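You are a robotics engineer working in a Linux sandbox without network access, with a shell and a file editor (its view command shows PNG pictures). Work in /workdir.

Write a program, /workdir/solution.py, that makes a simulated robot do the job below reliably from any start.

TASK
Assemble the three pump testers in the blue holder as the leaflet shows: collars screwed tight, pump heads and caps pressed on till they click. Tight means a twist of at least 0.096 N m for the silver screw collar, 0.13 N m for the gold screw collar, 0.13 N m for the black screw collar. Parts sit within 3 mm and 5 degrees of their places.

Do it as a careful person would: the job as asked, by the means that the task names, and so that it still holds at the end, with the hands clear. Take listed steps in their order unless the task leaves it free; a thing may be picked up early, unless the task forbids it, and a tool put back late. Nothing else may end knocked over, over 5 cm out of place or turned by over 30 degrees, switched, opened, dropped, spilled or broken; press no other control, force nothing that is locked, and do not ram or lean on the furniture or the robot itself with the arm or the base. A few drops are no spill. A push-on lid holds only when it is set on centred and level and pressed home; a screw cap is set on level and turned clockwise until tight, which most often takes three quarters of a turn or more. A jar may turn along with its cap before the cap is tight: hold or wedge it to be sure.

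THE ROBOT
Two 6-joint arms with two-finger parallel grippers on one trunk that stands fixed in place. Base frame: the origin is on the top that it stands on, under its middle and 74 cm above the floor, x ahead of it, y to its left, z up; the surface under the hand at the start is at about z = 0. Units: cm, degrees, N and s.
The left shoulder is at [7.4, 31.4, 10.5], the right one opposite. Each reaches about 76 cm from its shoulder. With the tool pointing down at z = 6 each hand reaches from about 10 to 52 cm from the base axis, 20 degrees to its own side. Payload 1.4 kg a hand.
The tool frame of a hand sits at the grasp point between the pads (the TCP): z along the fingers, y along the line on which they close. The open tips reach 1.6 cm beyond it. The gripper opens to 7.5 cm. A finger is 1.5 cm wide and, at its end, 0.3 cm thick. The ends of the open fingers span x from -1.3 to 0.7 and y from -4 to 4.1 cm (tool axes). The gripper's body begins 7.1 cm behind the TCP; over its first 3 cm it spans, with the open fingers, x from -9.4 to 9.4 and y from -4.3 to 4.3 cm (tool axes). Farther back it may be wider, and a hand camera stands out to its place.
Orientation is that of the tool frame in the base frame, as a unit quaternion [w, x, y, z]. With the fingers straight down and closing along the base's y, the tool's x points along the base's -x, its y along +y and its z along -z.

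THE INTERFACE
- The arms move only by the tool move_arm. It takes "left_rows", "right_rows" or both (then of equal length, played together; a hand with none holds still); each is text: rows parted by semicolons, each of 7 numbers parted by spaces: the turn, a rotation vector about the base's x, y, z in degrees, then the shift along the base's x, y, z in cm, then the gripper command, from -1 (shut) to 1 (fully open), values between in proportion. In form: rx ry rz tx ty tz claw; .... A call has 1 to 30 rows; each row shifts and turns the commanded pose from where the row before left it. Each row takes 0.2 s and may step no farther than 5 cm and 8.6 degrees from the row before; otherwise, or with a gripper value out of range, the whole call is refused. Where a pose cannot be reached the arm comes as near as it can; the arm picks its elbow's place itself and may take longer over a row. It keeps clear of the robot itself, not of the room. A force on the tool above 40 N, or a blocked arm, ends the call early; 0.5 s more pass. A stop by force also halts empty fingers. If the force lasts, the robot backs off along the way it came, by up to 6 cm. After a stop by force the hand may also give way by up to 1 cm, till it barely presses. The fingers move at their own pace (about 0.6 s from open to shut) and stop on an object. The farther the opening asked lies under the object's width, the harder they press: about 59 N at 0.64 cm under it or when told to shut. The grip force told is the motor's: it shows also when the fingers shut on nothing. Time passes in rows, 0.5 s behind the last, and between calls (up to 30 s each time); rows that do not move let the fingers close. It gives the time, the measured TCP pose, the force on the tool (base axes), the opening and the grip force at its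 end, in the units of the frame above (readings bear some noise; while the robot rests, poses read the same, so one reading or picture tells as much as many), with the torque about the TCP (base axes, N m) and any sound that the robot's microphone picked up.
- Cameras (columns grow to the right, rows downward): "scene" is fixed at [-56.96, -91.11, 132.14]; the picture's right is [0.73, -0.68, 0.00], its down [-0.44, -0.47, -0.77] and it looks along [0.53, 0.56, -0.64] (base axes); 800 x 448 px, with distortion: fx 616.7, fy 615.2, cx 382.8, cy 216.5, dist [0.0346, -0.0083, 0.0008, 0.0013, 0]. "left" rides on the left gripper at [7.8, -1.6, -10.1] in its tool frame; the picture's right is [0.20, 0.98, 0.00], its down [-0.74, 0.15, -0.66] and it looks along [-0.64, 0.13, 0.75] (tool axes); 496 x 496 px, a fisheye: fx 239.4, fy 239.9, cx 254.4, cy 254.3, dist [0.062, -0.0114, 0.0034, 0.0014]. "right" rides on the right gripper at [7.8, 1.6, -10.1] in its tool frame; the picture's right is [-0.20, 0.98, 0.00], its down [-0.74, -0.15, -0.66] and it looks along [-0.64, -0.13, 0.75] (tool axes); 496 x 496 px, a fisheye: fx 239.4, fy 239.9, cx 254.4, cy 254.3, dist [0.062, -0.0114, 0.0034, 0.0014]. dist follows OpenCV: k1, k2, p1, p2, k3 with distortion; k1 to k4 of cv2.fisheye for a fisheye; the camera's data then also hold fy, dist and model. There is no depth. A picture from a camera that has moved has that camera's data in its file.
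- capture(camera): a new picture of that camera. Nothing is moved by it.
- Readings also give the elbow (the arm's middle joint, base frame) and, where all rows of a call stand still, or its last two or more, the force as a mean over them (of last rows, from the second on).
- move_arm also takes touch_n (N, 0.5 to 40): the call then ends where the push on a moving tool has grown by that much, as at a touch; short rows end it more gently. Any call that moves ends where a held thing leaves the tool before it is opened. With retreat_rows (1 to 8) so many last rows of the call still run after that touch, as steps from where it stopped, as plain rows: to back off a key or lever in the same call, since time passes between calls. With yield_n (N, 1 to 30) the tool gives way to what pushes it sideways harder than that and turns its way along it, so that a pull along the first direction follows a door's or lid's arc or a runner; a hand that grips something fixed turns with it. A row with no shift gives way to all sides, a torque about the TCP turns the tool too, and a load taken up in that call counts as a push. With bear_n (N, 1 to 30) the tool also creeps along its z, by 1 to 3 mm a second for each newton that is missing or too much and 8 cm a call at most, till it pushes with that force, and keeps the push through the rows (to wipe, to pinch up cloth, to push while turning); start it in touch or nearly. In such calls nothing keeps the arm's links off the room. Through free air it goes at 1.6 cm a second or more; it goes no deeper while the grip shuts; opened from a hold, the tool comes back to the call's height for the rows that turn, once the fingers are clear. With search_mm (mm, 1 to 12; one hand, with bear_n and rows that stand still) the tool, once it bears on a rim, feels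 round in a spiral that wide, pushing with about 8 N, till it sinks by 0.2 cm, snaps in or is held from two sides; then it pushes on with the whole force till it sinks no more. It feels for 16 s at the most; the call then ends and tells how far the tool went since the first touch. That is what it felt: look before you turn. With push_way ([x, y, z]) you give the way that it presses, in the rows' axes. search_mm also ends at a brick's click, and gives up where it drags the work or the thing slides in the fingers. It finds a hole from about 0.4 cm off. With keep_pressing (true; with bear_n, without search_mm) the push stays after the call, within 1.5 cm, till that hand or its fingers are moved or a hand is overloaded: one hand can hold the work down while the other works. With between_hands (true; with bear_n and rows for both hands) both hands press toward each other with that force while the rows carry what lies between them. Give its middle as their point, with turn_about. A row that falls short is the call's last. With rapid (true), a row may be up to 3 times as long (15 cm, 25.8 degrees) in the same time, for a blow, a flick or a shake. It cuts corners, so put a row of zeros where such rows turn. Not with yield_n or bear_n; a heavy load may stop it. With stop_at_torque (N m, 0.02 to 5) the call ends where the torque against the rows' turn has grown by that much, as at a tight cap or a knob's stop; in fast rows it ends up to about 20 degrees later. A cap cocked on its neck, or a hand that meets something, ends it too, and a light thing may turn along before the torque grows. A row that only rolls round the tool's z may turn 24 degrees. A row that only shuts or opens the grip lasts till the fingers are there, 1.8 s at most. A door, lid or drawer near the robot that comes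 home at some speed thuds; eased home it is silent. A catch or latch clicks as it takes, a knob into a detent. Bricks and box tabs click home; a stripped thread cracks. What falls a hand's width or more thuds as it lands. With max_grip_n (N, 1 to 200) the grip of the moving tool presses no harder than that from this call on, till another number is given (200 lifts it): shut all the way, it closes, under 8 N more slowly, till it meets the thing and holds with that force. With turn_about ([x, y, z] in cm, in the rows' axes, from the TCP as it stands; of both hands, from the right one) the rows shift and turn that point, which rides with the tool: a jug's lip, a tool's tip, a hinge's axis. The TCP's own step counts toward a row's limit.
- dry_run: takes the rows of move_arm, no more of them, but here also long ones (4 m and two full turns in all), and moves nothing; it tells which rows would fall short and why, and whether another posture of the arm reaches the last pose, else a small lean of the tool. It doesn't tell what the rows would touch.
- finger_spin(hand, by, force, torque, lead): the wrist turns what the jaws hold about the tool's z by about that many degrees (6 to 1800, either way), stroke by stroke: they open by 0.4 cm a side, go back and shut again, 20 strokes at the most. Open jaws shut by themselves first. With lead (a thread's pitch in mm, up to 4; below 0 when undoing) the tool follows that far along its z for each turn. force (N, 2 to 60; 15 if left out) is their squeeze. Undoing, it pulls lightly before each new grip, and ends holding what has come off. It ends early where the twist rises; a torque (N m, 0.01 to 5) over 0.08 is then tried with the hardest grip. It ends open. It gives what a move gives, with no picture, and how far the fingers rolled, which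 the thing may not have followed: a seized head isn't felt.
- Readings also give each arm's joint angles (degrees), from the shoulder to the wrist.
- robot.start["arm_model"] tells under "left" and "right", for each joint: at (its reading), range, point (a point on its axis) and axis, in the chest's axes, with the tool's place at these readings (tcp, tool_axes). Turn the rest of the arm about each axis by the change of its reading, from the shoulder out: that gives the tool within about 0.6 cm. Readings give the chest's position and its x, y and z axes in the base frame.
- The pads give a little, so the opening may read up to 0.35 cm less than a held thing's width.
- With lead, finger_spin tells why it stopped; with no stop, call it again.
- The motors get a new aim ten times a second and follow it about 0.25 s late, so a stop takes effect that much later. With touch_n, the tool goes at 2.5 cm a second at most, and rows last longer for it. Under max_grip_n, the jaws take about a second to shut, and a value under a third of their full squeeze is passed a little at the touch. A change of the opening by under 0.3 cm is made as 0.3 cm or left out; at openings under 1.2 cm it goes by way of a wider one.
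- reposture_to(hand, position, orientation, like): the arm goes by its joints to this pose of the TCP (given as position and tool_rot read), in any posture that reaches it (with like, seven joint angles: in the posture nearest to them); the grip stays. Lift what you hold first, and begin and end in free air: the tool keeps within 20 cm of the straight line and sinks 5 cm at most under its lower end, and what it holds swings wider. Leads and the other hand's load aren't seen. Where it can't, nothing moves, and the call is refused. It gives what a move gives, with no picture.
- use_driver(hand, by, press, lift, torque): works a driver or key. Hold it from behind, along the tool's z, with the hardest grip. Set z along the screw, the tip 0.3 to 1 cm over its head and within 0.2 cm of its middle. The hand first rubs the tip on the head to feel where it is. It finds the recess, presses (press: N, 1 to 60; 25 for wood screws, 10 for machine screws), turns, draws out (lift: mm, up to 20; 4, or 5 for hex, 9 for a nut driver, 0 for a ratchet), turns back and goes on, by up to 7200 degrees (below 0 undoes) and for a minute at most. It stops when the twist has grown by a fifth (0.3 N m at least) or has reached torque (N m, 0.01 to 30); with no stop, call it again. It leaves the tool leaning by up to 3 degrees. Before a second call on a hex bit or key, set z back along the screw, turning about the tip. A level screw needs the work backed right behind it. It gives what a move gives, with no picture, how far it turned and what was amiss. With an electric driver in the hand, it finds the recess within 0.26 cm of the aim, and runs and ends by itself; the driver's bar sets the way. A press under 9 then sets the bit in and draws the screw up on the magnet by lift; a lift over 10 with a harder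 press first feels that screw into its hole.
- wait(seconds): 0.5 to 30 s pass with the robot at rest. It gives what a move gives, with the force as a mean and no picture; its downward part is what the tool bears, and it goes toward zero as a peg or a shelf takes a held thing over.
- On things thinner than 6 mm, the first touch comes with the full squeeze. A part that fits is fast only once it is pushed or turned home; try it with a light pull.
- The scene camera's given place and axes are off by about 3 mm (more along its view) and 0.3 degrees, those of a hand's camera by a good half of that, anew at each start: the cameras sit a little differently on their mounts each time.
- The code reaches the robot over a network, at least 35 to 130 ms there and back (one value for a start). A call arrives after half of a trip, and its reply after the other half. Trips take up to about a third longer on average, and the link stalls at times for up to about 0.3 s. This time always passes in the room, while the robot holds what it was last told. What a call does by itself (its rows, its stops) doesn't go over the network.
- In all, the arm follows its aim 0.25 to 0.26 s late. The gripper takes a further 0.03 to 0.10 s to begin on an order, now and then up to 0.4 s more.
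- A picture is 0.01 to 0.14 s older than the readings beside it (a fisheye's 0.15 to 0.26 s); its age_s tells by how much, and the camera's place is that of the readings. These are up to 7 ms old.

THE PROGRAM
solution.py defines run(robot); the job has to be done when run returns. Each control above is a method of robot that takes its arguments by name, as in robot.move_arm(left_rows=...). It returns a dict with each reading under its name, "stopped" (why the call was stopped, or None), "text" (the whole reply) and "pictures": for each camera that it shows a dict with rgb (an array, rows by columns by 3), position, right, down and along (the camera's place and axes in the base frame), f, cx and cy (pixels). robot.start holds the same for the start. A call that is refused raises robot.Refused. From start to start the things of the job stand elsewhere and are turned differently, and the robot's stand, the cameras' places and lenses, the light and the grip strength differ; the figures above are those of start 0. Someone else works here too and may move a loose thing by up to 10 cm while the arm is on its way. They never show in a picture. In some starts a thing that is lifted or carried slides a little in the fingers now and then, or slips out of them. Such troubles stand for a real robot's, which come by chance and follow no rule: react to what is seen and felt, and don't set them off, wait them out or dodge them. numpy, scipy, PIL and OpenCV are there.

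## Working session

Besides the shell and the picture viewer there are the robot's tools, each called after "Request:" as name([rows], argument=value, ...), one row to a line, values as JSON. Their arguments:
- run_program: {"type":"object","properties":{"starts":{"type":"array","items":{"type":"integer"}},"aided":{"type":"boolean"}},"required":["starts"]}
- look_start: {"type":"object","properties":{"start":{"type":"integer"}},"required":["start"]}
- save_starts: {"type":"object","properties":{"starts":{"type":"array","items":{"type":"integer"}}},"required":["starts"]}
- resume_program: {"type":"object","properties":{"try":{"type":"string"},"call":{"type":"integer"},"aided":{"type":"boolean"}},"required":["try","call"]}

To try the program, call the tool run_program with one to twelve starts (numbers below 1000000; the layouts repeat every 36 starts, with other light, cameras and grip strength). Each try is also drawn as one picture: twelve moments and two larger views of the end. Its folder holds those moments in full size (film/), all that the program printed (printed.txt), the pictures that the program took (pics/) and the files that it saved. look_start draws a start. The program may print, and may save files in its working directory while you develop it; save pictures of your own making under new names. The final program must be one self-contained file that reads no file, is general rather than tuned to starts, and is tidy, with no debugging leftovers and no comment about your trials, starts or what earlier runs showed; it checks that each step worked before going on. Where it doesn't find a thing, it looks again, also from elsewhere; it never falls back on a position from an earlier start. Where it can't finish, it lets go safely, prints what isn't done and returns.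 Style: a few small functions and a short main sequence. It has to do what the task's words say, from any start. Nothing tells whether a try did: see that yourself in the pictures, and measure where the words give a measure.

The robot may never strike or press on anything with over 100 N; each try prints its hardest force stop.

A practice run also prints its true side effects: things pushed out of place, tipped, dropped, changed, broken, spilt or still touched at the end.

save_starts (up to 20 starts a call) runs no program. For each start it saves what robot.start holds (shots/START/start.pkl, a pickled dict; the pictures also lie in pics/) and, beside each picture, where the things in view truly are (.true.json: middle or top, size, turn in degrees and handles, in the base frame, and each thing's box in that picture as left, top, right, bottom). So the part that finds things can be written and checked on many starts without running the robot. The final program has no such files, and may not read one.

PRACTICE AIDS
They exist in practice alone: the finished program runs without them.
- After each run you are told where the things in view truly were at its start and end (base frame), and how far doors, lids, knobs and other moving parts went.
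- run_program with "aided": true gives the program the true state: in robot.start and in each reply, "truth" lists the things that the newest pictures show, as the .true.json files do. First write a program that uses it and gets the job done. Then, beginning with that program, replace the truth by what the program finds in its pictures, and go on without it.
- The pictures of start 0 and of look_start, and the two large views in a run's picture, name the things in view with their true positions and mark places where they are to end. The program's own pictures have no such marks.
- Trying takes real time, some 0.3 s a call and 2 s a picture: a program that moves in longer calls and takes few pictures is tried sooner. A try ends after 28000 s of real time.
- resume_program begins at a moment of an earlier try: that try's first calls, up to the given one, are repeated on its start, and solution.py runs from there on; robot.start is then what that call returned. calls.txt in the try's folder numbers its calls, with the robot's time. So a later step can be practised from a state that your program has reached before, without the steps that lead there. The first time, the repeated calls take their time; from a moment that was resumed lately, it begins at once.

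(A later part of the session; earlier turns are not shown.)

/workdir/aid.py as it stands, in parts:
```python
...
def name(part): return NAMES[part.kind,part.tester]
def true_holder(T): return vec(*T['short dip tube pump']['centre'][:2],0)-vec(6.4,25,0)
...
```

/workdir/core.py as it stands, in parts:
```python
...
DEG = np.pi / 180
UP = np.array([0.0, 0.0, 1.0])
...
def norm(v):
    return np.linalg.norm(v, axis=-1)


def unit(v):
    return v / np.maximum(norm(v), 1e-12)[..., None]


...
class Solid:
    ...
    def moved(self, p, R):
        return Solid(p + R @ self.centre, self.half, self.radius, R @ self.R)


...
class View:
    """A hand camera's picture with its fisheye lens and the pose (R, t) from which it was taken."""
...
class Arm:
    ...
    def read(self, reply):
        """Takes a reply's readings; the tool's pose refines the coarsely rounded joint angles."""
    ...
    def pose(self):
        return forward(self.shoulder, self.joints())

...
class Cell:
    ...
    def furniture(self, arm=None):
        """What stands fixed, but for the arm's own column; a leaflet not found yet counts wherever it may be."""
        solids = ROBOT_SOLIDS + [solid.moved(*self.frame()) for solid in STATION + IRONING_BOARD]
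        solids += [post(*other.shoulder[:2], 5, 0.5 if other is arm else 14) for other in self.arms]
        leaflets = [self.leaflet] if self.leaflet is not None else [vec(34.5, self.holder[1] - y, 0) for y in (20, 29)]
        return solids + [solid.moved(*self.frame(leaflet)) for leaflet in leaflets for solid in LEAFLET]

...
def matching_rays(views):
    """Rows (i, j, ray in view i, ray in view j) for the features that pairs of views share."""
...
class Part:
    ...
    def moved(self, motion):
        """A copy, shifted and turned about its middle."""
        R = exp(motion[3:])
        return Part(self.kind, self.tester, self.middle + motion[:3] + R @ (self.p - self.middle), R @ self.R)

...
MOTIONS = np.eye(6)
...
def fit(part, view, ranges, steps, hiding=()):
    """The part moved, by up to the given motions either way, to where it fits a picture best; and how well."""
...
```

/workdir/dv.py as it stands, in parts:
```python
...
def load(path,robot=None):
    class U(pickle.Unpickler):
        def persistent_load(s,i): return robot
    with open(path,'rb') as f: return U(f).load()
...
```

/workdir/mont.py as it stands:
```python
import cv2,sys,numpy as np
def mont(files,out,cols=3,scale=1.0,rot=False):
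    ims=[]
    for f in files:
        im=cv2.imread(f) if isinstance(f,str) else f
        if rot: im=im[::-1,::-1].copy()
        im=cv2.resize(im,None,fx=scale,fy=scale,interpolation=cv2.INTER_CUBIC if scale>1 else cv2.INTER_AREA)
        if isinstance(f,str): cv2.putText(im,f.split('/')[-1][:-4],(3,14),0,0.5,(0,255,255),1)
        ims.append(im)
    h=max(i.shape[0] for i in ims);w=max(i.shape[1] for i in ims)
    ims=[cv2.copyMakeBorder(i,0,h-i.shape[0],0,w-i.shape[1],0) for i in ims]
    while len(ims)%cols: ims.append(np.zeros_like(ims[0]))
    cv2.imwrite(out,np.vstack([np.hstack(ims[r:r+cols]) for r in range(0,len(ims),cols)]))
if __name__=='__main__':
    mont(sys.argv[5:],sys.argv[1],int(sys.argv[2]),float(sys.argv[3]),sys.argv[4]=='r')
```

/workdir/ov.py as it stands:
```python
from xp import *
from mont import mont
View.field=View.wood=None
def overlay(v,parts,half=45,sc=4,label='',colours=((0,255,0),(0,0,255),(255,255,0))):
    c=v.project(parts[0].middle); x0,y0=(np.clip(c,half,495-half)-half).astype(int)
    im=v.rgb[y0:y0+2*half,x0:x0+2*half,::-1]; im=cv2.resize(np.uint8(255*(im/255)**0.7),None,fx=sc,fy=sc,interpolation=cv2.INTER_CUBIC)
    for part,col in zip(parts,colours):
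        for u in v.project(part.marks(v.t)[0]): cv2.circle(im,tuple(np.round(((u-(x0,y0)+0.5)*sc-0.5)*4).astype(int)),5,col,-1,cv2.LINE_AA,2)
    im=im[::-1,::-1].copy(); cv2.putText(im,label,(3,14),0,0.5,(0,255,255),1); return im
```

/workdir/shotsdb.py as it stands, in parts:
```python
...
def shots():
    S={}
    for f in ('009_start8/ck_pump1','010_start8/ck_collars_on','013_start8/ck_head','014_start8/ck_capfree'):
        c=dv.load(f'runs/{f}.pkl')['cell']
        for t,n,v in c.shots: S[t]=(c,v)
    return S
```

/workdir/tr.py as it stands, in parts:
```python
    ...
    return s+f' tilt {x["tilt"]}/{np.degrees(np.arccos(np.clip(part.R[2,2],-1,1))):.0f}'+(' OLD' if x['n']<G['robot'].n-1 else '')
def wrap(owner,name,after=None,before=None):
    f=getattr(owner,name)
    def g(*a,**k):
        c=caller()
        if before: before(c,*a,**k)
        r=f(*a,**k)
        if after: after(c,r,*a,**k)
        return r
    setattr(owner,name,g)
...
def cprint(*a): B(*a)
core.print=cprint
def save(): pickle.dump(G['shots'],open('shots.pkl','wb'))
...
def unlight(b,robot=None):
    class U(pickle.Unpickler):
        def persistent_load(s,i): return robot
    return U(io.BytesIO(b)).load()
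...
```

```bash
cd /workdir; cut -c1-200 runs/017_start8/trace.txt | grep -v "travel\|look " | awk -F'[][ ]' '$2>=262 && $2<=345' | grep -v "    step"; echo ...; cut -c1-200 runs/017_start8/trace.txt | grep -v "travel\|look " | awk -F'[][ ]' '$2>=466 && $2<=590'
```

```text
[265 357]    sink -> 2.32
[266 359]    line insert [ 30.42 -10.73  11.96] f 0 miss [0.21 0.18 0.26] rot [ 0.22 -0.42  0.01] F [ 0.5  0.8 -3.7] w 4.17 
[268 360]   fit check_hold cleanser bottle score 0.42 paint 0.59 moved [-0.03  0.    0.  ] rot [ 0.    0.94 -0.  ] T-B [-0.34  0.01  0.33] (along 0.34 across 0.00) tilt 0/1
[268 360]   fit check_hold cleanser bottle score 0.56 paint 0.60 moved [-0.05  0.    0.33] rot [ 0.    1.25 -0.  ] T-B [-0.33  0.    0.  ] (along 0.33 across 0.00) tilt 0/2
[268 360]   SLID
[268 360] Trying again: the cleanser bottle does not go in.
[269 362]    line shift [ 30.27 -10.87  17.21] f 0 miss [-0.03  0.09  0.04] rot [ 0.14 -0.12  0.04] F [-2.4 -2.7 -4. ] w 4.17 
[271 363]   fit check_hold cleanser bottle score 0.52 paint 0.56 moved [ 0.01 -0.    0.04] rot [-0.   -0.21  0.  ] T-B [-0.37 -0.02 -0.  ] (along 0.37 across -0.03) tilt 1/2
[271 363]   fit check_hold cleanser bottle score 0.52 paint 0.57 moved [0.   0.   0.03] rot [0. 0. 0.] T-B [-0.37 -0.02  0.01] (along 0.37 across -0.03) tilt 1/2
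[274 366]   fit check_hold cleanser bottle score 0.60 paint 0.75 moved [ 0.01 -0.    0.02] rot [-0.07 -0.34  0.  ] T-B [-0.36 -0.01 -0.  ] (along 0.35 across -0.09) tilt 1/1
[274 366]   fit check_hold cleanser bottle score 0.60 paint 0.76 moved [ 0.01 -0.    0.02] rot [-0.06 -0.28  0.  ] T-B [-0.36 -0.01 -0.  ] (along 0.35 across -0.09) tilt 1/1
[275 368]    line set_down [ 34.63 -27.11   8.81] f 0 miss [-0.09  0.19 -0.32] rot [0.07 0.24 0.26] F [ 1.8 -0.2 -1.3] w 4.17 
[277 370]    settle set_down [ 34.63 -27.11   8.51] miss [ 0.03 -0.   -0.03] rot [ 0.11 -0.03 -0.26]
[281 373]    sink -> -0.05
[282 374]    line release [ 34.52 -27.14   7.86] f 0 miss [-0.02 -0.05 -0.07] rot [ 0.1   0.04 -0.17] F [-2.3 -0.3 -3.2] w 4.17 
[283 375]    grip release (5.37,) w 5.39 f 0.1
[284 377]    line shift [ 34.54 -27.07  11.93] f 0 miss [-0.05 -0.05 -0.18] rot [-0.01  1.17 -0.31] F [ 0.6  0.5 -2.1] w 5.39 
[284 377] PICK cleanser bottle right at [ 34.65 -27.06   5.3 ] grasp 0 pitch 15 spin 90 score 0.99  T-B [-0.19 -0.07  0.  ] tilt 0/0
[287 382]   fit locate cleanser bottle score 0.60 paint 0.88 moved [-0.15  0.1   0.  ] rot [ 0.    0.   -3.13] T-B [-0.03 -0.17 -0.  ] (along 0.17 across 0.00) tilt 0/0
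[287 382]   orient cleanser bottle 2.0
[289 384]    settle approach [ 34.44 -27.18  13.27] miss [-0.04 -0.06 -0.07] rot [-0.12  0.43 -0.09]
[290 386]    line approach [ 34.44 -27.18   8.67] f 0 miss [-0.09  0.13 -0.  ] rot [0.05 0.05 0.05] F [-0.3  0.5  1.4] w 5.39 
[293 389]    settle approach [ 34.44 -27.18   8.27] miss [ 0.13 -0.01  0.16] rot [-0.06 -0.36  0.08]
[294 391]    grip pick (0, 35) w 4.2 f 34.4
[296 392]   fit pick cleanser bottle score 0.54 paint 0.92 moved [-0.05  0.03  0.  ] rot [0. 0. 0.] T-B [-0.14 -0.21 -0.  ] (along 0.24 across 0.09) tilt 1/0
[297 393]    line pick [ 34.4  -27.19   9.63] f 0 miss [0.58 0.09 0.3 ] rot [ 0.04 -1.27  0.13] F [ 0.2  0.6 -4.4] w 4.2 
[298 394]    line pick [ 34.4  -27.19  13.13] f 0 miss [ 0.42 -0.01  0.35] rot [ 0.09 -0.88 -0.11] F [ 1.  -0.5 -3. ] w 4.2 
[301 398]   fit check_hold cleanser bottle score 0.50 paint 0.64 moved [-0.04 -0.04  0.13] rot [-1.29 -0.01  0.01] T-B [-0.04 -0.22 -0.11] (along 0.22 across 0.04) tilt 0/1
[301 398]   fit check_hold cleanser bottle score 0.47 paint 0.64 moved [ 0.   -0.04  0.13] rot [-1.22 -0.01  0.01] T-B [-0.08 -0.22 -0.11] (along 0.22 across 0.08) tilt 0/1
[301 398]   as_seen carry shift [-0.03 -0.06  0.09] edges 50
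[302 399]    settle insert [ 30.28 -11.05  13.82] miss [0.05 0.05 0.06] rot [ 0.   -0.24 -0.15]
[303 400]    line insert [ 30.28 -11.05  12.12] f 0 miss [ 0.04 -0.06  0.22] rot [ 0.07 -0.06 -0.1 ] F [ 3.8  2.9 -0.4] w 4.2 
[308 405]    settle insert [ 30.28 -11.05  11.92] miss [0.06 0.05 0.27] rot [ 0.29 -0.48 -0.02]
[313 409]    sink -> 1.43
[314 410]    line insert [ 30.39 -10.92   8.82] f 3 miss [ 0.18 -0.12  0.16] rot [ 0.2  -0.34 -0.18] F [1.7 0.4 4.5] w 4.2 
[315 411]    line release [ 30.26 -10.77   8.66] f 0 miss [-0.01 -0.06 -0.06] rot [-0.12  0.06 -0.04] F [ 1.1  0.3 -0.5] w 4.2 
[316 412]    grip release (5.4,) w 5.39 f 0.0
[317 414]    line shift [ 30.26 -10.73  12.72] f 0 miss [ 0.04 -0.23 -0.43] rot [-0.52  0.61 -0.17] F [ 0.4 -0.9 -2.1] w 5.39 
[319 415]   as_seen confirm shift [-0.06  0.04  0.14] edges 61
[319 415]   fit confirm cleanser bottle score 0.51 paint 0.64 moved [-0.01  0.    0.3 ] rot [0. 0. 0.] T-B [-0.02 -0.14 -0.44] (along 0.14 across 0.02) tilt 0/0
[319 415] DONE cleanser bottle hops 1 time 38 T-B [-0.09 -0.1   0.  ] tilt 0/0
[319 415] PICK serum pump left at [36.69 22.76  8.45] grasp 0 pitch 30 spin 0 score 1.00  T-B [-0.03  0.01  0.05] tilt 0/0
[323 425]   fit locate serum pump score 0.30 paint 0.59 moved [0.12 0.02 0.  ] rot [0. 0. 0.] T-B [-0.14 -0.02  0.05] (along 0.14 across -0.02) tilt 0/0
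[328 429]    settle approach [36.35 22.78 17.58] miss [-0.15 -0.08 -0.11] rot [-0.09  0.29 -0.35]
[329 431]    line approach [36.35 22.78 12.98] f 0 miss [-0.04  0.03 -0.07] rot [-0.05  0.52 -0.01] F [ 4.2 -1.6  1.3] w 2.34 
[332 434]    settle approach [36.35 22.78 12.58] miss [ 0.01 -0.04  0.11] rot [-0.23 -0.15 -0.19]
[333 436]    grip pick (0, 20) w 1.57 f 16.6
[333 436] Trying again: the fingers do not hold the serum pump.
[334 437]    grip back_off (2.77,) w 2.8 f 0.0
[335 439]    line shift [36.36 22.8  16.97] f 0 miss [0.13 0.05 0.03] rot [ 0.01 -0.33 -0.06] F [-2.1  1.2 -2.3] w 2.8 
[335 439] PICK serum pump left at [36.8  22.78  8.45] grasp 0 pitch 30 spin 0 score 1.00  T-B [-0.14 -0.02  0.05] tilt 0/0
[338 441]   fit locate serum pump score 0.35 paint 0.61 moved [ 0.12 -0.03  0.  ] rot [0. 0. 0.] T-B [-0.27  0.01  0.05] (along 0.27 across 0.01) tilt 0/0
[338 441]    settle approach [36.48 22.75 17.58] miss [ 0.09  0.   -0.07] rot [-0.15 -0.08 -0.3 ]
[339 443]    line approach [36.48 22.75 12.98] f 0 miss [ 0.12  0.03 -0.17] rot [ 0.03 -0.03 -0.24] F [ 1.8 -1.1  2. ] w 2.48 
[341 445]    settle approach [36.48 22.75 12.58] miss [-0.04  0.   -0.03] rot [ 0.14  0.11 -0.18]
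[342 447]    grip pick (0, 20) w 1.61 f 17.2
[342 447] Trying again: the fingers do not hold the serum pump.
[343 448]    grip back_off (2.81,) w 2.8 f 0.2
[344 450]    line shift [36.54 22.77 17.03] f 0 miss [ 0.08 -0.05  0.39] rot [-0.08 -0.23 -0.04] F [-2.4  1.4 -3.1] w 2.8 
[344 450] PICK serum pump left at [36.93 22.75  8.45] grasp 0 pitch 30 spin 0 score 1.00  T-B [-0.27 -0.09  0.05] tilt 0/0
...
[467 584]   as_seen confirm shift [-0.1  -0.    0.02] edges 29
[467 584]   fit confirm cleanser pump score 0.20 paint 0.40 moved [-0.05 -0.04  0.31] rot [0. 0. 0.] T-B [ 0.06 -0.06 -0.38] (along -0.08 across 0.02) tilt 0/0
[467 584] DONE cleanser pump hops 2 time 52 T-B [-0.09 -0.1  -0.05] tilt 0/0
[467 584] PICK serum collar right at [ 17.5  -36.98   0.9 ] grasp 0 pitch 15 spin 15 score 0.99  T-B [0.16 0.15 0.  ] tilt 0/0
[471 594]   fit locate serum collar score 0.50 paint 0.54 moved [0.36 0.4  0.  ] rot [0. 0. 0.] T-B [-0.2  -0.25  0.  ] (along 0.25 across -0.20) tilt 0/0
[473 596]    settle approach [ 17.63 -36.64   6.17] miss [0.01 0.05 0.02] rot [ 0.1   0.01 -0.04]
[474 598]    line approach [ 17.63 -36.64   2.57] f 0 miss [-0.17 -0.16  0.06] rot [-0.1   0.35 -0.12] F [ 0.4 -0.7  1.4] w 3.67 
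[477 601]    settle approach [ 17.63 -36.64   2.17] miss [ 0.14 -0.05  0.17] rot [-0.5  -0.18  0.97]
[478 603]    grip pick (0, 18) w 2.73 f 16.5
[478 603] Trying again: the fingers do not hold the serum collar.
[479 604]    grip back_off (3.9299999999999997,) w 3.95 f 0.0
[480 606]    line shift [ 17.54 -36.57   6.51] f 0 miss [-0.25  0.01 -0.16] rot [ 0.22  0.52 -0.02] F [ 0.4  0.  -1.6] w 3.95 
[480 606] PICK serum collar right at [ 17.86 -36.58   0.9 ] grasp 0 pitch 15 spin 30 score 0.99  T-B [-0.3   0.05  0.  ] tilt 0/0
[483 609]   fit locate serum collar score 0.51 paint 0.60 moved [0.   0.25 0.  ] rot [0. 0. 0.] T-B [-0.3 -0.2  0. ] (along 0.36 across -0.03) tilt 0/0
[484 610]    settle approach [ 17.66 -36.45   6.17] miss [ 0.01  0.02 -0.14] rot [0.21 0.17 0.3 ]
[485 611]    line approach [ 17.66 -36.45   2.57] f 0 miss [ 0.08 -0.06 -0.07] rot [-0.29 -0.15 -0.07] F [-0.5  0.2  1.6] w 3.64 
[488 614]    settle approach [ 17.66 -36.45   2.17] miss [-0.07 -0.01 -0.  ] rot [-0.04  0.16  0.37]
[489 616]    grip pick (0, 18) w 2.62 f 16.5
[491 617]   fit pick serum collar score 0.54 paint 0.29 moved [0.46 0.21 0.  ] rot [0. 0. 0.] T-B [-0.65 -0.24  0.1 ] (along 0.68 across 0.11) tilt 0/0
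[492 618]    line pick [ 17.83 -36.57   2.79] f 0 miss [-0.23  0.09 -0.04] rot [ 0.14  0.31 -0.02] F [ 1.2 -1.4 -2.3] w 2.62 
[493 620]    line pick [ 17.83 -36.57   6.29] f 0 miss [-0.16  0.05 -0.04] rot [ 0.27  0.52 -0.11] F [ 0.4 -0.3 -2.2] w 2.62 
[496 625]   fit check_hold serum collar score 0.43 paint 0.40 moved [ 0.03 -0.02 -0.  ] rot [-1.85 -0.01  0.  ] T-B [-0.34 -0.59  0.36] (along 0.59 across 0.34) tilt 0/1
[496 625]   fit check_hold serum collar score 0.43 paint 0.40 moved [ 0.   -0.02 -0.01] rot [-2.   -0.01  0.  ] T-B [-0.31 -0.59  0.36] (along 0.59 across 0.31) tilt 0/1
[496 625]   as_seen carry shift [-0.02 -0.1   0.13] edges 59
[498 627]    settle insert [30.21  5.52 15.22] miss [-0.01 -0.03  0.08] rot [0.1  0.04 0.02]
[499 628]    line insert [30.21  5.52 14.42] f 0 miss [0.13 0.08 0.57] rot [ 1.   -0.7  -0.03] F [2.8 3.9 2.5] w 2.62 
[500 629]    line insert [30.21  5.52 11.92] f 0 miss [ 0.14  0.09 -1.32] rot [-0.9   0.71 -0.06] F [1.6 2.2 6.1] w 2.62 
[505 634]    settle insert [30.21  5.52 11.72] miss [-0.2  -0.24 -0.27] rot [-0.74  0.55  0.17]
[506 635]     step z 11.44 miss [ 0.02 -0.38 -0.44] rot [-0.91  0.69 -0.17] F [ 3.7  4.3 10. ]
[506 635]    sink -> 1.96
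[507 636]    line insert [30.21  5.52 11.82] f 0 miss [-0.15 -0.26 -0.1 ] rot [-0.58  0.39  0.01] F [-2.5 -4.3 -0.4] w 2.27 
[512 641]    settle insert [30.21  5.68 11.72] miss [-0.07 -0.14 -0.15] rot [-0.34  0.41  0.06]
[513 642]     step z 11.44 miss [-0.12 -0.13 -0.4 ] rot [-0.41  0.44  0.13] F [1.8 2.5 9. ]
[513 642]    sink -> 1.92
[514 643]    line insert [30.21  5.68 11.82] f 0 miss [-0.11 -0.08 -0.07] rot [-0.21  0.13 -0.01] F [-2.7 -3.7 -0.4] w 2.27 
[516 644]   fit check_hold serum collar score 0.21 paint 0.35 moved [-0.09  0.03 -0.07] rot [ 3.05 -0.    0.01] T-B [-0.11 -0.67  0.07] (along 0.67 across 0.11) tilt 27/3
[516 644]   fit check_hold serum collar score 0.34 paint 0.55 moved [-0.    0.12 -0.68] rot [13.25 -0.01  0.05] T-B [-0.2  -0.76  0.68] (along 0.76 across 0.20) tilt 27/13
[516 644]   SLID
[516 644] Trying again: the serum collar does not go in.
[517 646]    line shift [30.31  5.76 17.38] f 0 miss [-0.29 -0.3   0.75] rot [ 0.26 -0.15 -0.  ] F [-3.5 -3.9 -3. ] w 2.27 
[519 647]   fit check_hold serum collar score 0.28 paint 0.52 moved [ 0.07 -0.01 -0.01] rot [-0.56  0.   -0.  ] T-B [-0.36 -0.74  0.65] (along 0.74 across 0.36) tilt 27/13
[519 647]   fit check_hold serum collar score 0.39 paint 0.49 moved [ 0.    0.01 -0.54] rot [ 0.69 -0.    0.  ] T-B [-0.29 -0.77  1.18] (along 0.77 across 0.29) tilt 27/14
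[519 647]   SLID
[522 652]   fit check_hold serum collar score 0.49 paint 0.48 moved [ 0.02  0.01 -0.1 ] rot [ 0.36 -0.63 -0.01] T-B [-0.09  0.09  1.31] (along 0.03 across 0.15) tilt 3/16
[522 652]   fit check_hold serum collar score 0.49 paint 0.48 moved [ 0.02  0.01 -0.09] rot [ 0.37 -0.65 -0.01] T-B [-0.09  0.09  1.3 ] (along 0.04 across 0.15) tilt 3/16
[523 654]    line set_down [ 31.18 -28.63   4.47] f 0 miss [1.14 0.2  0.54] rot [ 0.66 -2.9   0.09] F [0.8 0.7 0.9] w 2.27 
[528 658]    settle set_down [ 31.18 -28.63   4.17] miss [0.15 0.02 0.1 ] rot [ 0.38 -0.07 -0.14]
[529 659]     step z 3.89 miss [ 0.01  0.07 -0.02] rot [ 0.31 -0.07  0.11] F [-2.2 -0.8  0.1]
[530 660]     step z 3.61 miss [0.21 0.04 0.08] rot [ 0.2  -0.16  0.1 ] F [ 1.1 -0.9  1.9]
[531 661]     step z 3.33 miss [-0.08  0.01 -0.09] rot [0.22 0.19 0.06] F [-4.1 -0.4 -0.8]
[532 662]     step z 3.05 miss [ 0.21  0.05 -0.03] rot [ 0.34 -0.37 -0.01] F [-0.8 -0.2  1.8]
[533 663]     step z 2.77 miss [0.27 0.06 0.05] rot [ 0.34 -0.37 -0.01] F [-2.5 -0.1  1.3]
[533 663]    sink -> -0.85
[534 664]    line release [ 30.94 -28.66   2.72] f 0 miss [ 0.04  0.02 -0.06] rot [ 0.02 -0.06  0.01] F [1.6 0.1 0.2] w 2.27 
[535 665]    grip release (3.4699999999999998,) w 3.46 f 0.1
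[536 667]    line shift [ 30.9  -28.67   6.78] f 0 miss [-0.11  0.05  0.05] rot [-0.02  0.04  0.18] F [-0.3  0.6 -2. ] w 3.46 
[536 667] PICK serum collar right at [ 30.44 -29.     0.9 ] grasp 0 pitch 15 spin 30 score 1.00  T-B [-0.28 -0.14  0.  ] tilt 0/14
[539 670]   fit locate serum collar score 0.55 paint 0.62 moved [-0.23 -0.19  0.  ] rot [0. 0. 0.] T-B [-0.04  0.05  0.  ] (along 0.01 across 0.06) tilt 0/14
[543 674]    settle approach [ 30.28 -29.13   6.19] miss [-0.02 -0.01  0.08] rot [-0.04 -0.23  0.12]
[544 675]    line approach [ 30.28 -29.13   2.59] f 0 miss [-0.01  0.03 -0.08] rot [ 0.04 -0.06 -0.08] F [-0.3 -0.3  0.8] w 3.74 
[545 676]    settle approach [ 30.28 -29.13   2.19] miss [0.04 0.03 0.02] rot [-0.04 -0.45 -0.11]
[546 678]    grip pick (0, 18) w 2.27 f 15.6
[548 679]   fit pick serum collar score 0.40 paint 0.32 moved [-0.02  0.04  0.  ] rot [0. 0. 0.] T-B [ 0.01 -0.04 -0.  ] (along 0.01 across -0.04) tilt 0/14
[549 681]    line pick [ 30.25 -29.1    2.58] f 0 miss [-0.22 -0.04  0.02] rot [-0.16  0.71  0.03] F [-1.1 -0.5 -2.4] w 2.27 
[550 682]    line pick [ 30.25 -29.1    6.08] f 0 miss [-0.31 -0.07 -0.23] rot [-0.1   1.   -0.09] F [-0.1  0.1 -2.2] w 2.27 
[553 687]   fit check_hold serum collar score 0.34 paint 0.44 moved [0.06 0.   0.05] rot [ 2.95 -0.77  0.02] T-B [-0.18  0.07  0.07] (along -0.02 across 0.19) tilt 15/4
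[553 687]   fit check_hold serum collar score 0.46 paint 0.42 moved [0.01 0.04 0.17] rot [ 8.47 -2.21  0.05] T-B [-0.13  0.03 -0.04] (along 0.01 across 0.14) tilt 15/10
[553 687]   SLID
[553 687] Trying again: no room to put the serum collar down as it is held.
[554 688]    line shift [30.16  6.25 18.34] f 0 miss [-0.22 -0.33 -0.46] rot [-1.24  0.82  0.01] F [-3.  -5.4 -4.1] w 2.27 
[556 690]   fit check_hold serum collar score 0.48 paint 0.43 moved [ 0.03 -0.01 -0.03] rot [-0.75  0.2  -0.01] T-B [-0.28 -0.07 -0.08] (along 0.14 across 0.26) tilt 17/11
[556 690]   fit check_hold serum collar score 0.46 paint 0.43 moved [-0.   -0.   -0.03] rot [-1.    0.26 -0.02] T-B [-0.25 -0.08 -0.08] (along 0.14 across 0.23) tilt 17/10
[559 695]   fit check_hold serum collar score 0.52 paint 0.33 moved [-0.01  0.02 -0.04] rot [-0.25  0.45  0.01] T-B [-0.13 -0.02 -0.08] (along 0.12 across 0.04) tilt 5/1
[559 695]   fit check_hold serum collar score 0.53 paint 0.33 moved [-0.   -0.   -0.04] rot [-0.13  0.25  0.  ] T-B [-0.14 -0.   -0.09] (along 0.13 across 0.06) tilt 5/1
[560 696]    line set_down [ 34.43 -26.5    2.83] f 0 miss [ 0.01 -0.22  0.04] rot [-0.42  0.34 -0.35] F [-0.1 -0.1  0.5] w 2.27 
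[565 701]    settle set_down [ 34.43 -26.5    2.53] miss [-0.15  0.   -0.04] rot [-0.12  0.28  0.08]
[566 702]     step z 2.25 miss [0.09 0.   0.18] rot [-0.01  0.07  0.08] F [ 0.2 -0.5  4.1]
[567 703]     step z 1.97 miss [ 0.08  0.01 -0.11] rot [-0.09 -0.08  0.05] F [-5.5  0.6  0.6]
[568 704]     step z 1.69 miss [ 0.07  0.04 -0.38] rot [ 0.   -0.04  0.17] F [ 2.5 -0.1  6.4]
[568 704]    sink -> 0.14
[569 705]    line release [ 34.36 -26.54   2.07] f 0 miss [ 0.01  0.01 -0.05] rot [-0.11  0.02 -0.03] F [ 0.1 -1.1  0.8] w 2.27 
[570 706]    grip release (3.4699999999999998,) w 3.46 f 0.1
[571 708]    line shift [ 34.45 -26.6    6.12] f 0 miss [-0.09 -0.01 -0.03] rot [ 0.02  0.38 -0.03] F [ 0.2  0.8 -1.7] w 3.46 
[571 708] PICK cleanser collar right at [ 14.5  -12.23   0.9 ] grasp 0 pitch 15 spin 0 score 0.99  T-B [0.06 0.3  0.  ] tilt 0/0
[574 712]   fit locate cleanser collar score 0.60 paint 0.73 moved [0.42 0.42 0.  ] rot [0. 0. 0.] T-B [-0.36 -0.12  0.  ] (along 0.36 across -0.12) tilt 0/0
[576 715]    settle approach [ 14.69 -11.81   6.17] miss [ 0.07 -0.07  0.02] rot [ 0.09  0.09 -0.09]
[577 716]    line approach [ 14.69 -11.81   2.57] f 0 miss [ 0.09 -0.08  0.01] rot [-0.01 -0.07 -0.2 ] F [-0.7 -1.1  2.4] w 4.27 
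[578 717]    settle approach [ 14.69 -11.81   2.17] miss [-0.02 -0.08  0.01] rot [-0.08  0.07  0.11]
[579 719]    grip pick (0, 18) w 3.33 f 16.6
[579 719] Trying again: the fingers do not hold the cleanser collar.
[580 720]    grip back_off (4.53,) w 4.55 f 0.1
[581 722]    line shift [ 14.71 -11.77   6.58] f 0 miss [-0.21 -0.21 -0.15] rot [-0.25  0.13 -0.01] F [-0.9  0.9 -4.3] w 4.55 
[581 722] PICK cleanser collar right at [ 14.92 -11.81   0.9 ] grasp 0 pitch 15 spin 0 score 0.99  T-B [-0.36 -0.12  0.  ] tilt 0/0
[584 724]   fit locate cleanser collar score 0.59 paint 0.74 moved [-0.02  0.02  0.  ] rot [0. 0. 0.] T-B [-0.34 -0.14  0.  ] (along 0.34 across -0.14) tilt 0/0
[586 726]    settle approach [ 14.67 -11.79   6.17] miss [0.04 0.06 0.08] rot [ 0.36 -0.32 -0.11]
[587 728]    line approach [ 14.67 -11.79   2.57] f 0 miss [-0.05  0.06 -0.09] rot [-0.16  0.22  0.12] F [-0.6  0.4  1.7] w 4.23 
[588 729]    settle approach [ 14.67 -11.79   2.17] miss [0.03 0.05 0.02] rot [-0.29  0.31 -0.14]
[589 731]    grip pick (0, 18) w 3.36 f 15.6
[589 731] Trying again: the fingers do not hold the cleanser collar.
[590 732]    grip back_off (4.56,) w 4.51 f 0.0
```

```bash
cd /workdir; grep -h "fit locate\|^\[.*PICK" runs/017_start19/trace.txt runs/017_start8/trace.txt | cut -c1-175 | awk '/PICK/{s=$0;next}{k=$5$6; if(k!=l) {print s; print $0}; l=k}' | cut -c1-170; head -40 runs/017_start1/trace.txt | grep -v "look\|travel" ; grep -n "holder" -A16 runs/017_start1/trace.txt | head -20;  grep -n "holder" -A16 runs/017_start19/trace.txt | head -20
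```

```text
[95 142] PICK cleanser bottle right at [ 30.5  -15.72   5.3 ] grasp 0 pitch 15 spin 270 score 0.99  T-B [-0.11 -0.05  0.  ] tilt 0/0
[98 161]   fit locate cleanser bottle score 0.58 paint 0.83 moved [ 0.06 -0.08  0.  ] rot [0.   0.   2.58] T-B [-0.18  0.03  0.  ] (along 0.16 across 0.09) tilt 0/0
[134 198] PICK serum bottle left at [ 20.5  -17.97   4.1 ] grasp 0 pitch 20 spin 180 score 0.94  T-B [-0.11  0.    0.  ] tilt 0/0
[138 211]   fit locate serum bottle score 0.61 paint 0.75 moved [ 0.02 -0.25  0.  ] rot [0.  0.  5.7] T-B [-0.13  0.25  0.  ] (along 0.28 across -0.03) tilt 0/0
[252 321] PICK foundation bottle right at [ 33.25 -39.72   4.6 ] grasp 0 pitch 25 spin 270 score 0.87  T-B [0.04 0.05 0.  ] tilt 0/0
[256 330]   fit locate foundation bottle score 0.46 paint 0.73 moved [0.11 0.06 0.  ] rot [ 0.   0.  -5.7] T-B [-0.07 -0.01  0.  ] (along 0.06 across 0.04) tilt 0/0
[291 370] PICK serum pump left at [37.35 38.04  8.45] grasp 0 pitch 30 spin 0 score 1.00  T-B [ 0.04 -0.01  0.05] tilt 0/0
[295 380]   fit locate serum pump score 0.34 paint 0.57 moved [ 0.2 -0.1  0. ] rot [0. 0. 0.] T-B [-0.17  0.09  0.05] (along 0.17 across 0.10) tilt 0/0
[330 417] PICK foundation pump left at [37.33 50.04  7.95] grasp 0 pitch 30 spin 0 score 1.00  T-B [ 0.05 -0.01  0.05] tilt 0/0
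[333 422]   fit locate foundation pump score 0.40 paint 0.61 moved [0.3 0.1 0. ] rot [0. 0. 0.] T-B [-0.25 -0.11  0.05] (along 0.25 across -0.11) tilt 0/0
[487 596] PICK cleanser pump left at [37.34 44.04  7.25] grasp 0 pitch 30 spin 0 score 1.00  T-B [ 0.04 -0.01  0.05] tilt 0/0
[490 601]   fit locate cleanser pump score 0.48 paint 0.61 moved [0.29 0.14 0.  ] rot [0. 0. 0.] T-B [-0.25 -0.15  0.05] (along 0.25 across -0.16) tilt 0/0
[529 646] PICK serum collar left at [10.   -9.72  0.9 ] grasp 0 pitch 15 spin 0 score 0.99  T-B [0.09 0.45 0.  ] tilt 0/0
[532 652]   fit locate serum collar score 0.53 paint 0.67 moved [0.42 0.36 0.  ] rot [0. 0. 0.] T-B [-0.33  0.09  0.  ] (along 0.33 across 0.09) tilt 0/0
[716 862] PICK cleanser collar left at [13.25  0.03  0.9 ] grasp 0 pitch 15 spin 240 score 0.99  T-B [0.04 0.2  0.  ] tilt 0/0
[720 872]   fit locate cleanser collar score 0.62 paint 0.65 moved [-0.2  -0.14  0.  ] rot [0. 0. 0.] T-B [0.24 0.34 0.  ] (along 0.42 across 0.04) tilt 0/0
[98 157] PICK serum bottle right at [ 22.25 -30.23   4.1 ] grasp 0 pitch 15 spin 90 score 0.99  T-B [ 0.11 -0.2   0.  ] tilt 0/0
[101 185]   fit locate serum bottle score 0.62 paint 0.72 moved [0.08 0.06 0.  ] rot [ 0.   0.  -4.3] T-B [ 0.03 -0.26  0.  ] (along 0.26 across 0.04) tilt 0/0
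[187 272] PICK foundation bottle right at [ 23.25 -15.73   4.6 ] grasp 0 pitch 15 spin 0 score 0.99  T-B [-0.19  0.1   0.  ] tilt 0/0
[190 276]   fit locate foundation bottle score 0.50 paint 0.52 moved [0.05 0.22 0.  ] rot [ 0.  0. -5.] T-B [-0.23 -0.12  0.  ] (along 0.21 across 0.16) tilt 0/0
[222 309] PICK cleanser bottle right at [ 14.75 -47.48   5.3 ] grasp 0 pitch 15 spin 0 score 0.99  T-B [0.31 0.45 0.  ] tilt 0/0
[225 316]   fit locate cleanser bottle score 0.54 paint 0.54 moved [0.84 0.6  0.  ] rot [ 0.    0.   -1.88] T-B [-0.53 -0.15  0.  ] (along 0.54 across -0.10) tilt 0/0
[319 415] PICK serum pump left at [36.69 22.76  8.45] grasp 0 pitch 30 spin 0 score 1.00  T-B [-0.03  0.01  0.05] tilt 0/0
[323 425]   fit locate serum pump score 0.30 paint 0.59 moved [0.12 0.02 0.  ] rot [0. 0. 0.] T-B [-0.14 -0.02  0.05] (along 0.14 across -0.02) tilt 0/0
[380 488] PICK foundation pump left at [36.7  34.76  7.95] grasp 0 pitch 30 spin 0 score 1.00  T-B [-0.04  0.01  0.05] tilt 0/0
[383 492]   fit locate foundation pump score 0.45 paint 0.62 moved [0.2 0.1 0. ] rot [0. 0. 0.] T-B [-0.24 -0.1   0.05] (along 0.24 across -0.10) tilt 0/0
[420 532] PICK cleanser pump left at [36.69 28.76  7.25] grasp 0 pitch 35 spin 0 score 0.93  T-B [-0.03  0.01  0.05] tilt 0/0
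[423 536]   fit locate cleanser pump score 0.43 paint 0.63 moved [0.23 0.21 0.  ] rot [0. 0. 0.] T-B [-0.26 -0.2   0.05] (along 0.25 across -0.21) tilt 0/0
[467 584] PICK serum collar right at [ 17.5  -36.98   0.9 ] grasp 0 pitch 15 spin 15 score 0.99  T-B [0.16 0.15 0.  ] tilt 0/0
[471 594]   fit locate serum collar score 0.50 paint 0.54 moved [0.36 0.4  0.  ] rot [0. 0. 0.] T-B [-0.2  -0.25  0.  ] (along 0.25 across -0.20) tilt 0/0
[571 708] PICK cleanser collar right at [ 14.5  -12.23   0.9 ] grasp 0 pitch 15 spin 0 score 0.99  T-B [0.06 0.3  0.  ] tilt 0/0
[574 712]   fit locate cleanser collar score 0.60 paint 0.73 moved [0.42 0.42 0.  ] rot [0. 0. 0.] T-B [-0.36 -0.12  0.  ] (along 0.36 across -0.12) tilt 0/0
[787 951] PICK serum collar right at [ 34.43 -26.46   0.9 ] grasp 0 pitch 15 spin 105 score 0.99  T-B [ 0.03 -0.07  0.  ] tilt 0/0
[790 956]   fit locate serum collar score 0.59 paint 0.66 moved [ 0.05 -0.1   0.  ] rot [0. 0. 0.] T-B [-0.01  0.03  0.  ] (along -0.03 across 0.01) tilt 0/0
1:[5 7] look find_holder left
2:[8 10] look find_holder right
3-[11 20]    travel left [32.83 33.4  16.15] miss [ 0.17 -0.2   0.17] q [ 22.18 -18.5  115.6   56.41 125.11  50.8 ]
4-[13 22] look calibrate_arm left
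5-[14 25]    travel left [29.14 18.09 16.51] miss [0.01 0.02 0.03] q [-41.29 -15.69 112.    65.2   56.6  -61.  ]
6-[16 26] look calibrate_arm left
7-[17 28]    travel left [33.21 26.57 16.34] miss [ 0.06 -0.02 -0.01] q [-8.01  7.36 87.98 81.21 91.31  3.5 ]
8-[19 30] look calibrate_arm left
9-[20 32]    travel left [22.23 28.9  16.47] miss [ 0.19  0.12 -0.16] q [ -4.78 -48.61 128.27  63.49  90.88  -2.1 ]
10-[22 33] look calibrate_arm left
11-[23 34]    travel left [26.03 18.99 16.11] miss [0.04 0.   0.06] q [-29.29 -19.08 112.62  65.4   89.19  -8.1 ]
12-[25 36] look calibrate_arm left
13-[26 38]    travel left [19.66 22.55 21.63] miss [-0.    0.46 -0.21] q [-72.56 -44.89 119.64  81.92  39.47 -62.69]
14-[28 39] look calibrate_arm left
15-[29 44]    travel left [26.33 55.87 20.12] miss [ 0.41  0.3  -0.01] q [ 48.12   4.53  82.39  76.57  72.99 -46.5 ]
16-[31 44] look survey left
17-[32 49]    travel left [21.7  46.77 15.45] miss [-0.16 -0.36 -0.07] q [ 34.09  -7.5  105.87  81.78  87.81  74.9 ]
18-[34 50] look survey left
--
65:[95 145] holder [30.66 18.02 -0.  ] off [ 0.94 -0.02  0.  ] leaflet [ 37.06 -11.48  -0.  ] 28
1:[5 6] look find_holder left
2:[8 10] look find_holder right
3-[11 20]    travel left [32.2  10.96 17.29] miss [-0.01  0.12 -0.04] q [-36.     7.89  82.99  73.3   85.2  -19.7 ]
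4-[13 21] look calibrate_arm left
5-[14 25]    travel left [26.92 20.25 17.42] miss [-0.32 -0.06  0.02] q [ -9.82 -14.9  108.21  74.3  124.91  74.9 ]
6-[16 26] look calibrate_arm left
7-[17 30]    travel left [19.77 17.28 19.25] miss [ 0.17 -0.17 -0.05] q [-70.2  -41.99 123.11  63.59  48.5  -44.2 ]
8-[19 31] look calibrate_arm left
9-[20 33]    travel left [26.7   3.51 17.08] miss [-0.11 -0.17  0.06] q [-67.97   5.22  93.82  68.31  43.09 -76.3 ]
10-[22 34] look calibrate_arm left
11-[23 38]    travel left [20.6  14.59 17.72] miss [ 0.01 -0.13 -0.13] q [-45.39 -37.29 122.1   54.49  92.99   5.6 ]
12-[25 39] look calibrate_arm left
13-[26 41]    travel left [24.07 33.6  20.13] miss [ 0.02 -0.18  0.32] q [ 45.91 -36.3  120.3   74.7  141.29  67.5 ]
14-[28 42] look calibrate_arm left
15-[29 48]    travel left [19.91 50.28 19.06] miss [-0.23  0.13  0.05] q [ 54.79  -7.21  95.07  77.28  80.41 -38.  ]
16-[31 49] look survey left
17-[32 54]    travel left [21.7  46.77 15.45] miss [-0.23 -0.43 -0.37] q [ 33.5   -7.61 104.5   79.31  85.6   76.4 ]
18-[34 55] look survey left
--
66:[95 142] holder [30.99 13.03  0.  ] off [ 0.61 -0.03  0.  ] leaflet [42.99 -9.97  0.  ] 28
```

```bash
cd /workdir; cat > z3.py <<'E'
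from ov import *
import sys
def fixcell(c):
    for a in c.arms: a.part=a.held=None
    c.unknown_height=0
    return c
if __name__=='__main__':
  for i in (1,2,3,4,7,13,15,20,25,31,32):
    c,T=dv.load(f'cells/{i}.pkl')[:2]; fixcell(c)
    m=matching_rays(c.views); I,J=m[:,:2].T.astype(int)
    R=np.array([v.R for v in c.views]); t=np.array([v.t for v in c.views])
    u=np.einsum('nij,nj->ni',R[I],m[:,2:5]); v=np.einsum('nij,nj->ni',R[J],m[:,5:]); b=t[J]-t[I]
    n=np.cross(u,v); s=(np.cross(b,v)*n).sum(1)/(n*n).sum(1); X=t[I]+s[:,None]*u
    ok=(norm(n)>0.3)&(np.abs(X[:,2])<1.2)&(X[:,0]>0)&(X[:,0]<60)&(s<50)
    print(i,ok.sum(),np.percentile(X[ok,2],[10,25,50,75,90]), 'shoulders',*[a.calibration[22:]+np.r_[aid.true_holder(T)[:2]-c.holder[:2],0] for a in c.arms],'mount',*[a.calibration[19:22] for a in c.arms],*[a.calibration[16:19]/DEG for a in c.arms])
E
python z3.py
```

```text
1 12 [-0.04 -0.02  0.46  0.72  0.91] shoulders [ 0.04 -0.13  0.21] [1.82 0.06 0.24] mount [-0.25  0.04  0.04] [-0.    0.04 -0.12] [-0.23 -0.01 -0.01] [0.26 0.28 0.21]
2 13 [-0.69 -0.61  0.35  0.76  1.01] shoulders [ 0.36 -0.23  0.69] [-1.11 -0.44  0.08] mount [ 0.28  0.05 -0.17] [ 0.    0.04 -0.18] [-0.42 -0.01 -0.05] [ 0.14 -0.15 -0.14]
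3 28 [0.26 0.63 0.94 1.03 1.07] shoulders [-0.56 -0.22  0.9 ] [ 1.33 -0.15  0.25] mount [ 0.14 -0.17 -0.05] [-0.01  0.18 -0.3 ] [-0.41 -0.04  0.03] [-0.08  0.03 -0.04]
4 28 [-0.19  0.49  0.71  0.86  1.03] shoulders [ 1.17 -0.23  0.29] [-1.07 -0.34 -0.39] mount [-0.07  0.01 -0.17] [-0.3   0.11 -0.14] [ 0.04 -0.01 -0.01] [ 0.3  -0.09 -0.16]
7 24 [-0.1   0.3   0.57  0.99  1.03] shoulders [ 0.53 -0.38 -0.06] [-1.    0.16  0.3 ] mount [ 0.28  0.   -0.1 ] [-0.05 -0.12 -0.09] [-0.01  0.    0.01] [0.33 0.15 0.16]
13 29 [-0.43  0.26  0.49  0.84  0.96] shoulders [ 0.97 -0.14 -0.03] [ 1.9  -0.22 -0.29] mount [-0.14  0.14  0.14] [-0.03 -0.02 -0.16] [ 0.   -0.06 -0.09] [-0.53 -0.08 -0.05]
15 36 [-0.24  0.28  0.62  0.8   0.95] shoulders [0.37 0.23 0.2 ] [ 0.5  -0.39  0.03] mount [ 0.09  0.05 -0.26] [ 0.01  0.12 -0.09] [-0.22 -0.03 -0.07] [ 0.2   0.01 -0.  ]
20 22 [-0.25  0.08  0.64  0.78  0.82] shoulders [-0.27  0.19  0.16] [0.76 0.42 0.39] mount [-0.01  0.29  0.04] [-0.02  0.18 -0.06] [-0.05  0.01 -0.13] [-0.04  0.11  0.01]
25 18 [0.42 0.51 0.71 0.96 1.07] shoulders [-1.2   0.24  0.37] [-0.53  0.18  1.21] mount [-0.19  0.2   0.01] [ 0.2  -0.02 -0.21] [ 0.22  0.06 -0.04] [0.03 0.11 0.08]
31 11 [-0.11  0.29  0.53  0.67  0.91] shoulders [ 0.3  -0.21  0.18] [ 0.38 -0.18  0.22] mount [ 0.07 -0.   -0.14] [-0.08 -0.06  0.04] [-0.24  0.14  0.16] [0.25 0.02 0.08]
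32 21 [0.45 0.55 0.59 0.73 0.93] shoulders [-0.67  0.09  0.45] [0.38 0.2  0.4 ] mount [ 0.25  0.05 -0.31] [ 0.1  -0.19  0.05] [-0.29 -0.12 -0.14] [0.06 0.01 0.09]
```

```bash
cd /workdir; cat > db.py <<'E'
"""load the recorded shots of a traced run"""
import pickle,cv2,glob
from ov import *
import tr as _tr
import importlib,core
def load(run,callers=None):
    out=[]
    for s in pickle.load(open(f'runs/{run}/shots.pkl','rb')):
        if callers and s['caller'] not in callers: continue
        f=glob.glob(f'runs/{run}/pics/*{s["n"]:03d}_{s["arm"]}.png'); f=[x for x in f if int(x.split('/')[-1].split('_')[0])==s['n']]
        if not f: continue
        s['cell']=cell=_tr.unlight(s['cell']); v=View.__new__(View); v.__dict__.update(s['view']); del v.n
        v.arm=cell.arms[s['arm']=='right']; s['file']=f[0]; s['v']=v; s['run']=run
        s['p']=cell.parts[s['part']] if s['part'] is not None else None
        out.append(s)
    return out
def pix(s):
    v=s['v']; v.rgb=cv2.imread(s['file'])[...,::-1].astype(np.float32); v.field=v.wood=None; return v
def tpos(s,part=None):
    x=s['truth'].get(aid.name(part or s['p'])); return np.array(x['centre'])-s['off'],x
E
python - <<'E'
s=open('tr.py').read()
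s=s.replace("def wrap(owner,name,after=None,before=None):\n","def wrap(owner,name,after=None,before=None):\n    if 'db' in sys.modules: return\n")
s=s.replace("core.print=cprint","if 'db' not in sys.modules: core.print=cprint")
open('tr.py','w').write(s)
E
cat > z4.py <<'E'
from db import *
ims=[]
for run in ('017_start8','017_start19'):
  last=None;k=0
  for s in load(run,('approach','pick')):
    part=s['p']; k=k+1 if last==str(part) else 0; last=str(part)
    if k>3: continue
    v=pix(s); T,x=tpos(s); R=v.arm.pose()[1]; al=unit(np.cross(UP,R[:,1]))
    hid=s['cell'].furniture()
    g=part.moved(np.r_[T-part.middle,0,0,0]); rs=[np.r_[0.8*al,0,0,0],np.r_[0.4*R[:,1],0,0,0]]+([8*DEG*MOTIONS[5]] if part.kind=='bottle' else [])
    a,sa=fit(g,v,rs,(15,9,7)[:len(rs)],hid)
    ray=unit(v.t-a.middle); up=np.cross(ray,R[:,1])
    b,sb=fit(a,v,[np.r_[1.0*ray,0,0,0],np.r_[0.1*up,0,0,0],np.r_[0.1*R[:,1],0,0,0]],(15,5,5),hid)
    f=lambda p:'%5.2f %5.2f %5.2f'%((T-p.middle)@al,(T-p.middle)@R[:,1],(T-p.middle)[2])
    print(run[-2:],s['n'],s['caller'][:4],f'{str(part):18}',v.arm.name[0],'r %.0f'%norm((T-v.arm.shoulder)[:2]),'| plane',f(a),'%.2f'%sa,'| free',f(b),'%.2f'%sb,'ray %.2f'%((b.middle-a.middle)@ray))
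    if k<2: ims.append(overlay(v,[a,b],half=80 if part.kind=='bottle' else 40,sc=2.5 if part.kind=='bottle' else 5,label=f'{s["n"]} {part}') if part.kind!='bottle' else overlay(v,[a,b],half=100,sc=2,label=f'{s["n"]} {part}'))
mont(ims[:20],'v/z4.png',5)
E
python z4.py
```

```text
t8 236 pick cleanser bottle    r r 19 | plane  0.80  0.11 -0.00 0.31 | free  0.80  0.11 -0.00 0.30 ray 0.00
t8 801 pick serum collar       r r 28 | plane  0.02  0.42 -0.00 0.30 | free -0.87  0.15 -0.72 0.37 ray 1.16
19 98 appr cleanser bottle    r r 29 | plane -0.77 -0.50  0.00 0.10 | free -0.26 -0.59  0.87 0.12 ray -0.99
19 403 appr foundation pump    l r 37 | plane -0.36  0.18 -0.00 0.42 | free -0.77  0.22 -0.59 0.39 ray 0.72
19 578 appr serum collar       l r 39 | plane  0.39 -0.14 -0.00 0.57 | free  0.45 -0.15  0.08 0.58 ray -0.10
19 643 appr serum collar       l r 39 | plane  0.57 -0.10 -0.00 0.50 | free -0.07 -0.02 -0.76 0.54 ray 1.00
19 720 appr cleanser collar    l r 30 | plane  0.04  0.36  0.00 0.03 | free -0.52  0.51 -0.66 0.03 ray 0.88
```

```bash
cd /workdir; ls runs/017_start8/pics | head -20; ls runs/017_start8/pics | wc -l;  ls runs/017_start8/pics/*.png | tail -3; python -c "
import pickle
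S=pickle.load(open('runs/017_start8/shots.pkl','rb')); print(len(S),[ (s['n'],s['arm']) for s in S[:8]],S[-1]['n'])"; du -sh runs/017*; df -h . | tail -1
```

```text
000_left.json
000_left.png
000_right.json
000_right.png
000_scene.json
000_scene.png
006_left.json
006_left.png
009_right.json
009_right.png
016_left.json
016_left.png
020_left.json
020_left.png
023_left.json
023_left.png
027_left.json
027_left.png
031_left.json
031_left.png
234
runs/017_start8/pics/923_right.png
runs/017_start8/pics/948_right.png
runs/017_start8/pics/983_right.png
114 [(5, 'left'), (8, 'right'), (13, 'left'), (16, 'left'), (19, 'left'), (22, 'left'), (25, 'left'), (28, 'left')] 1111
391M	runs/017_start1
40M	runs/017_start19
53M	runs/017_start8
/dev/vda        252G  3.1G   79G   4% /
```

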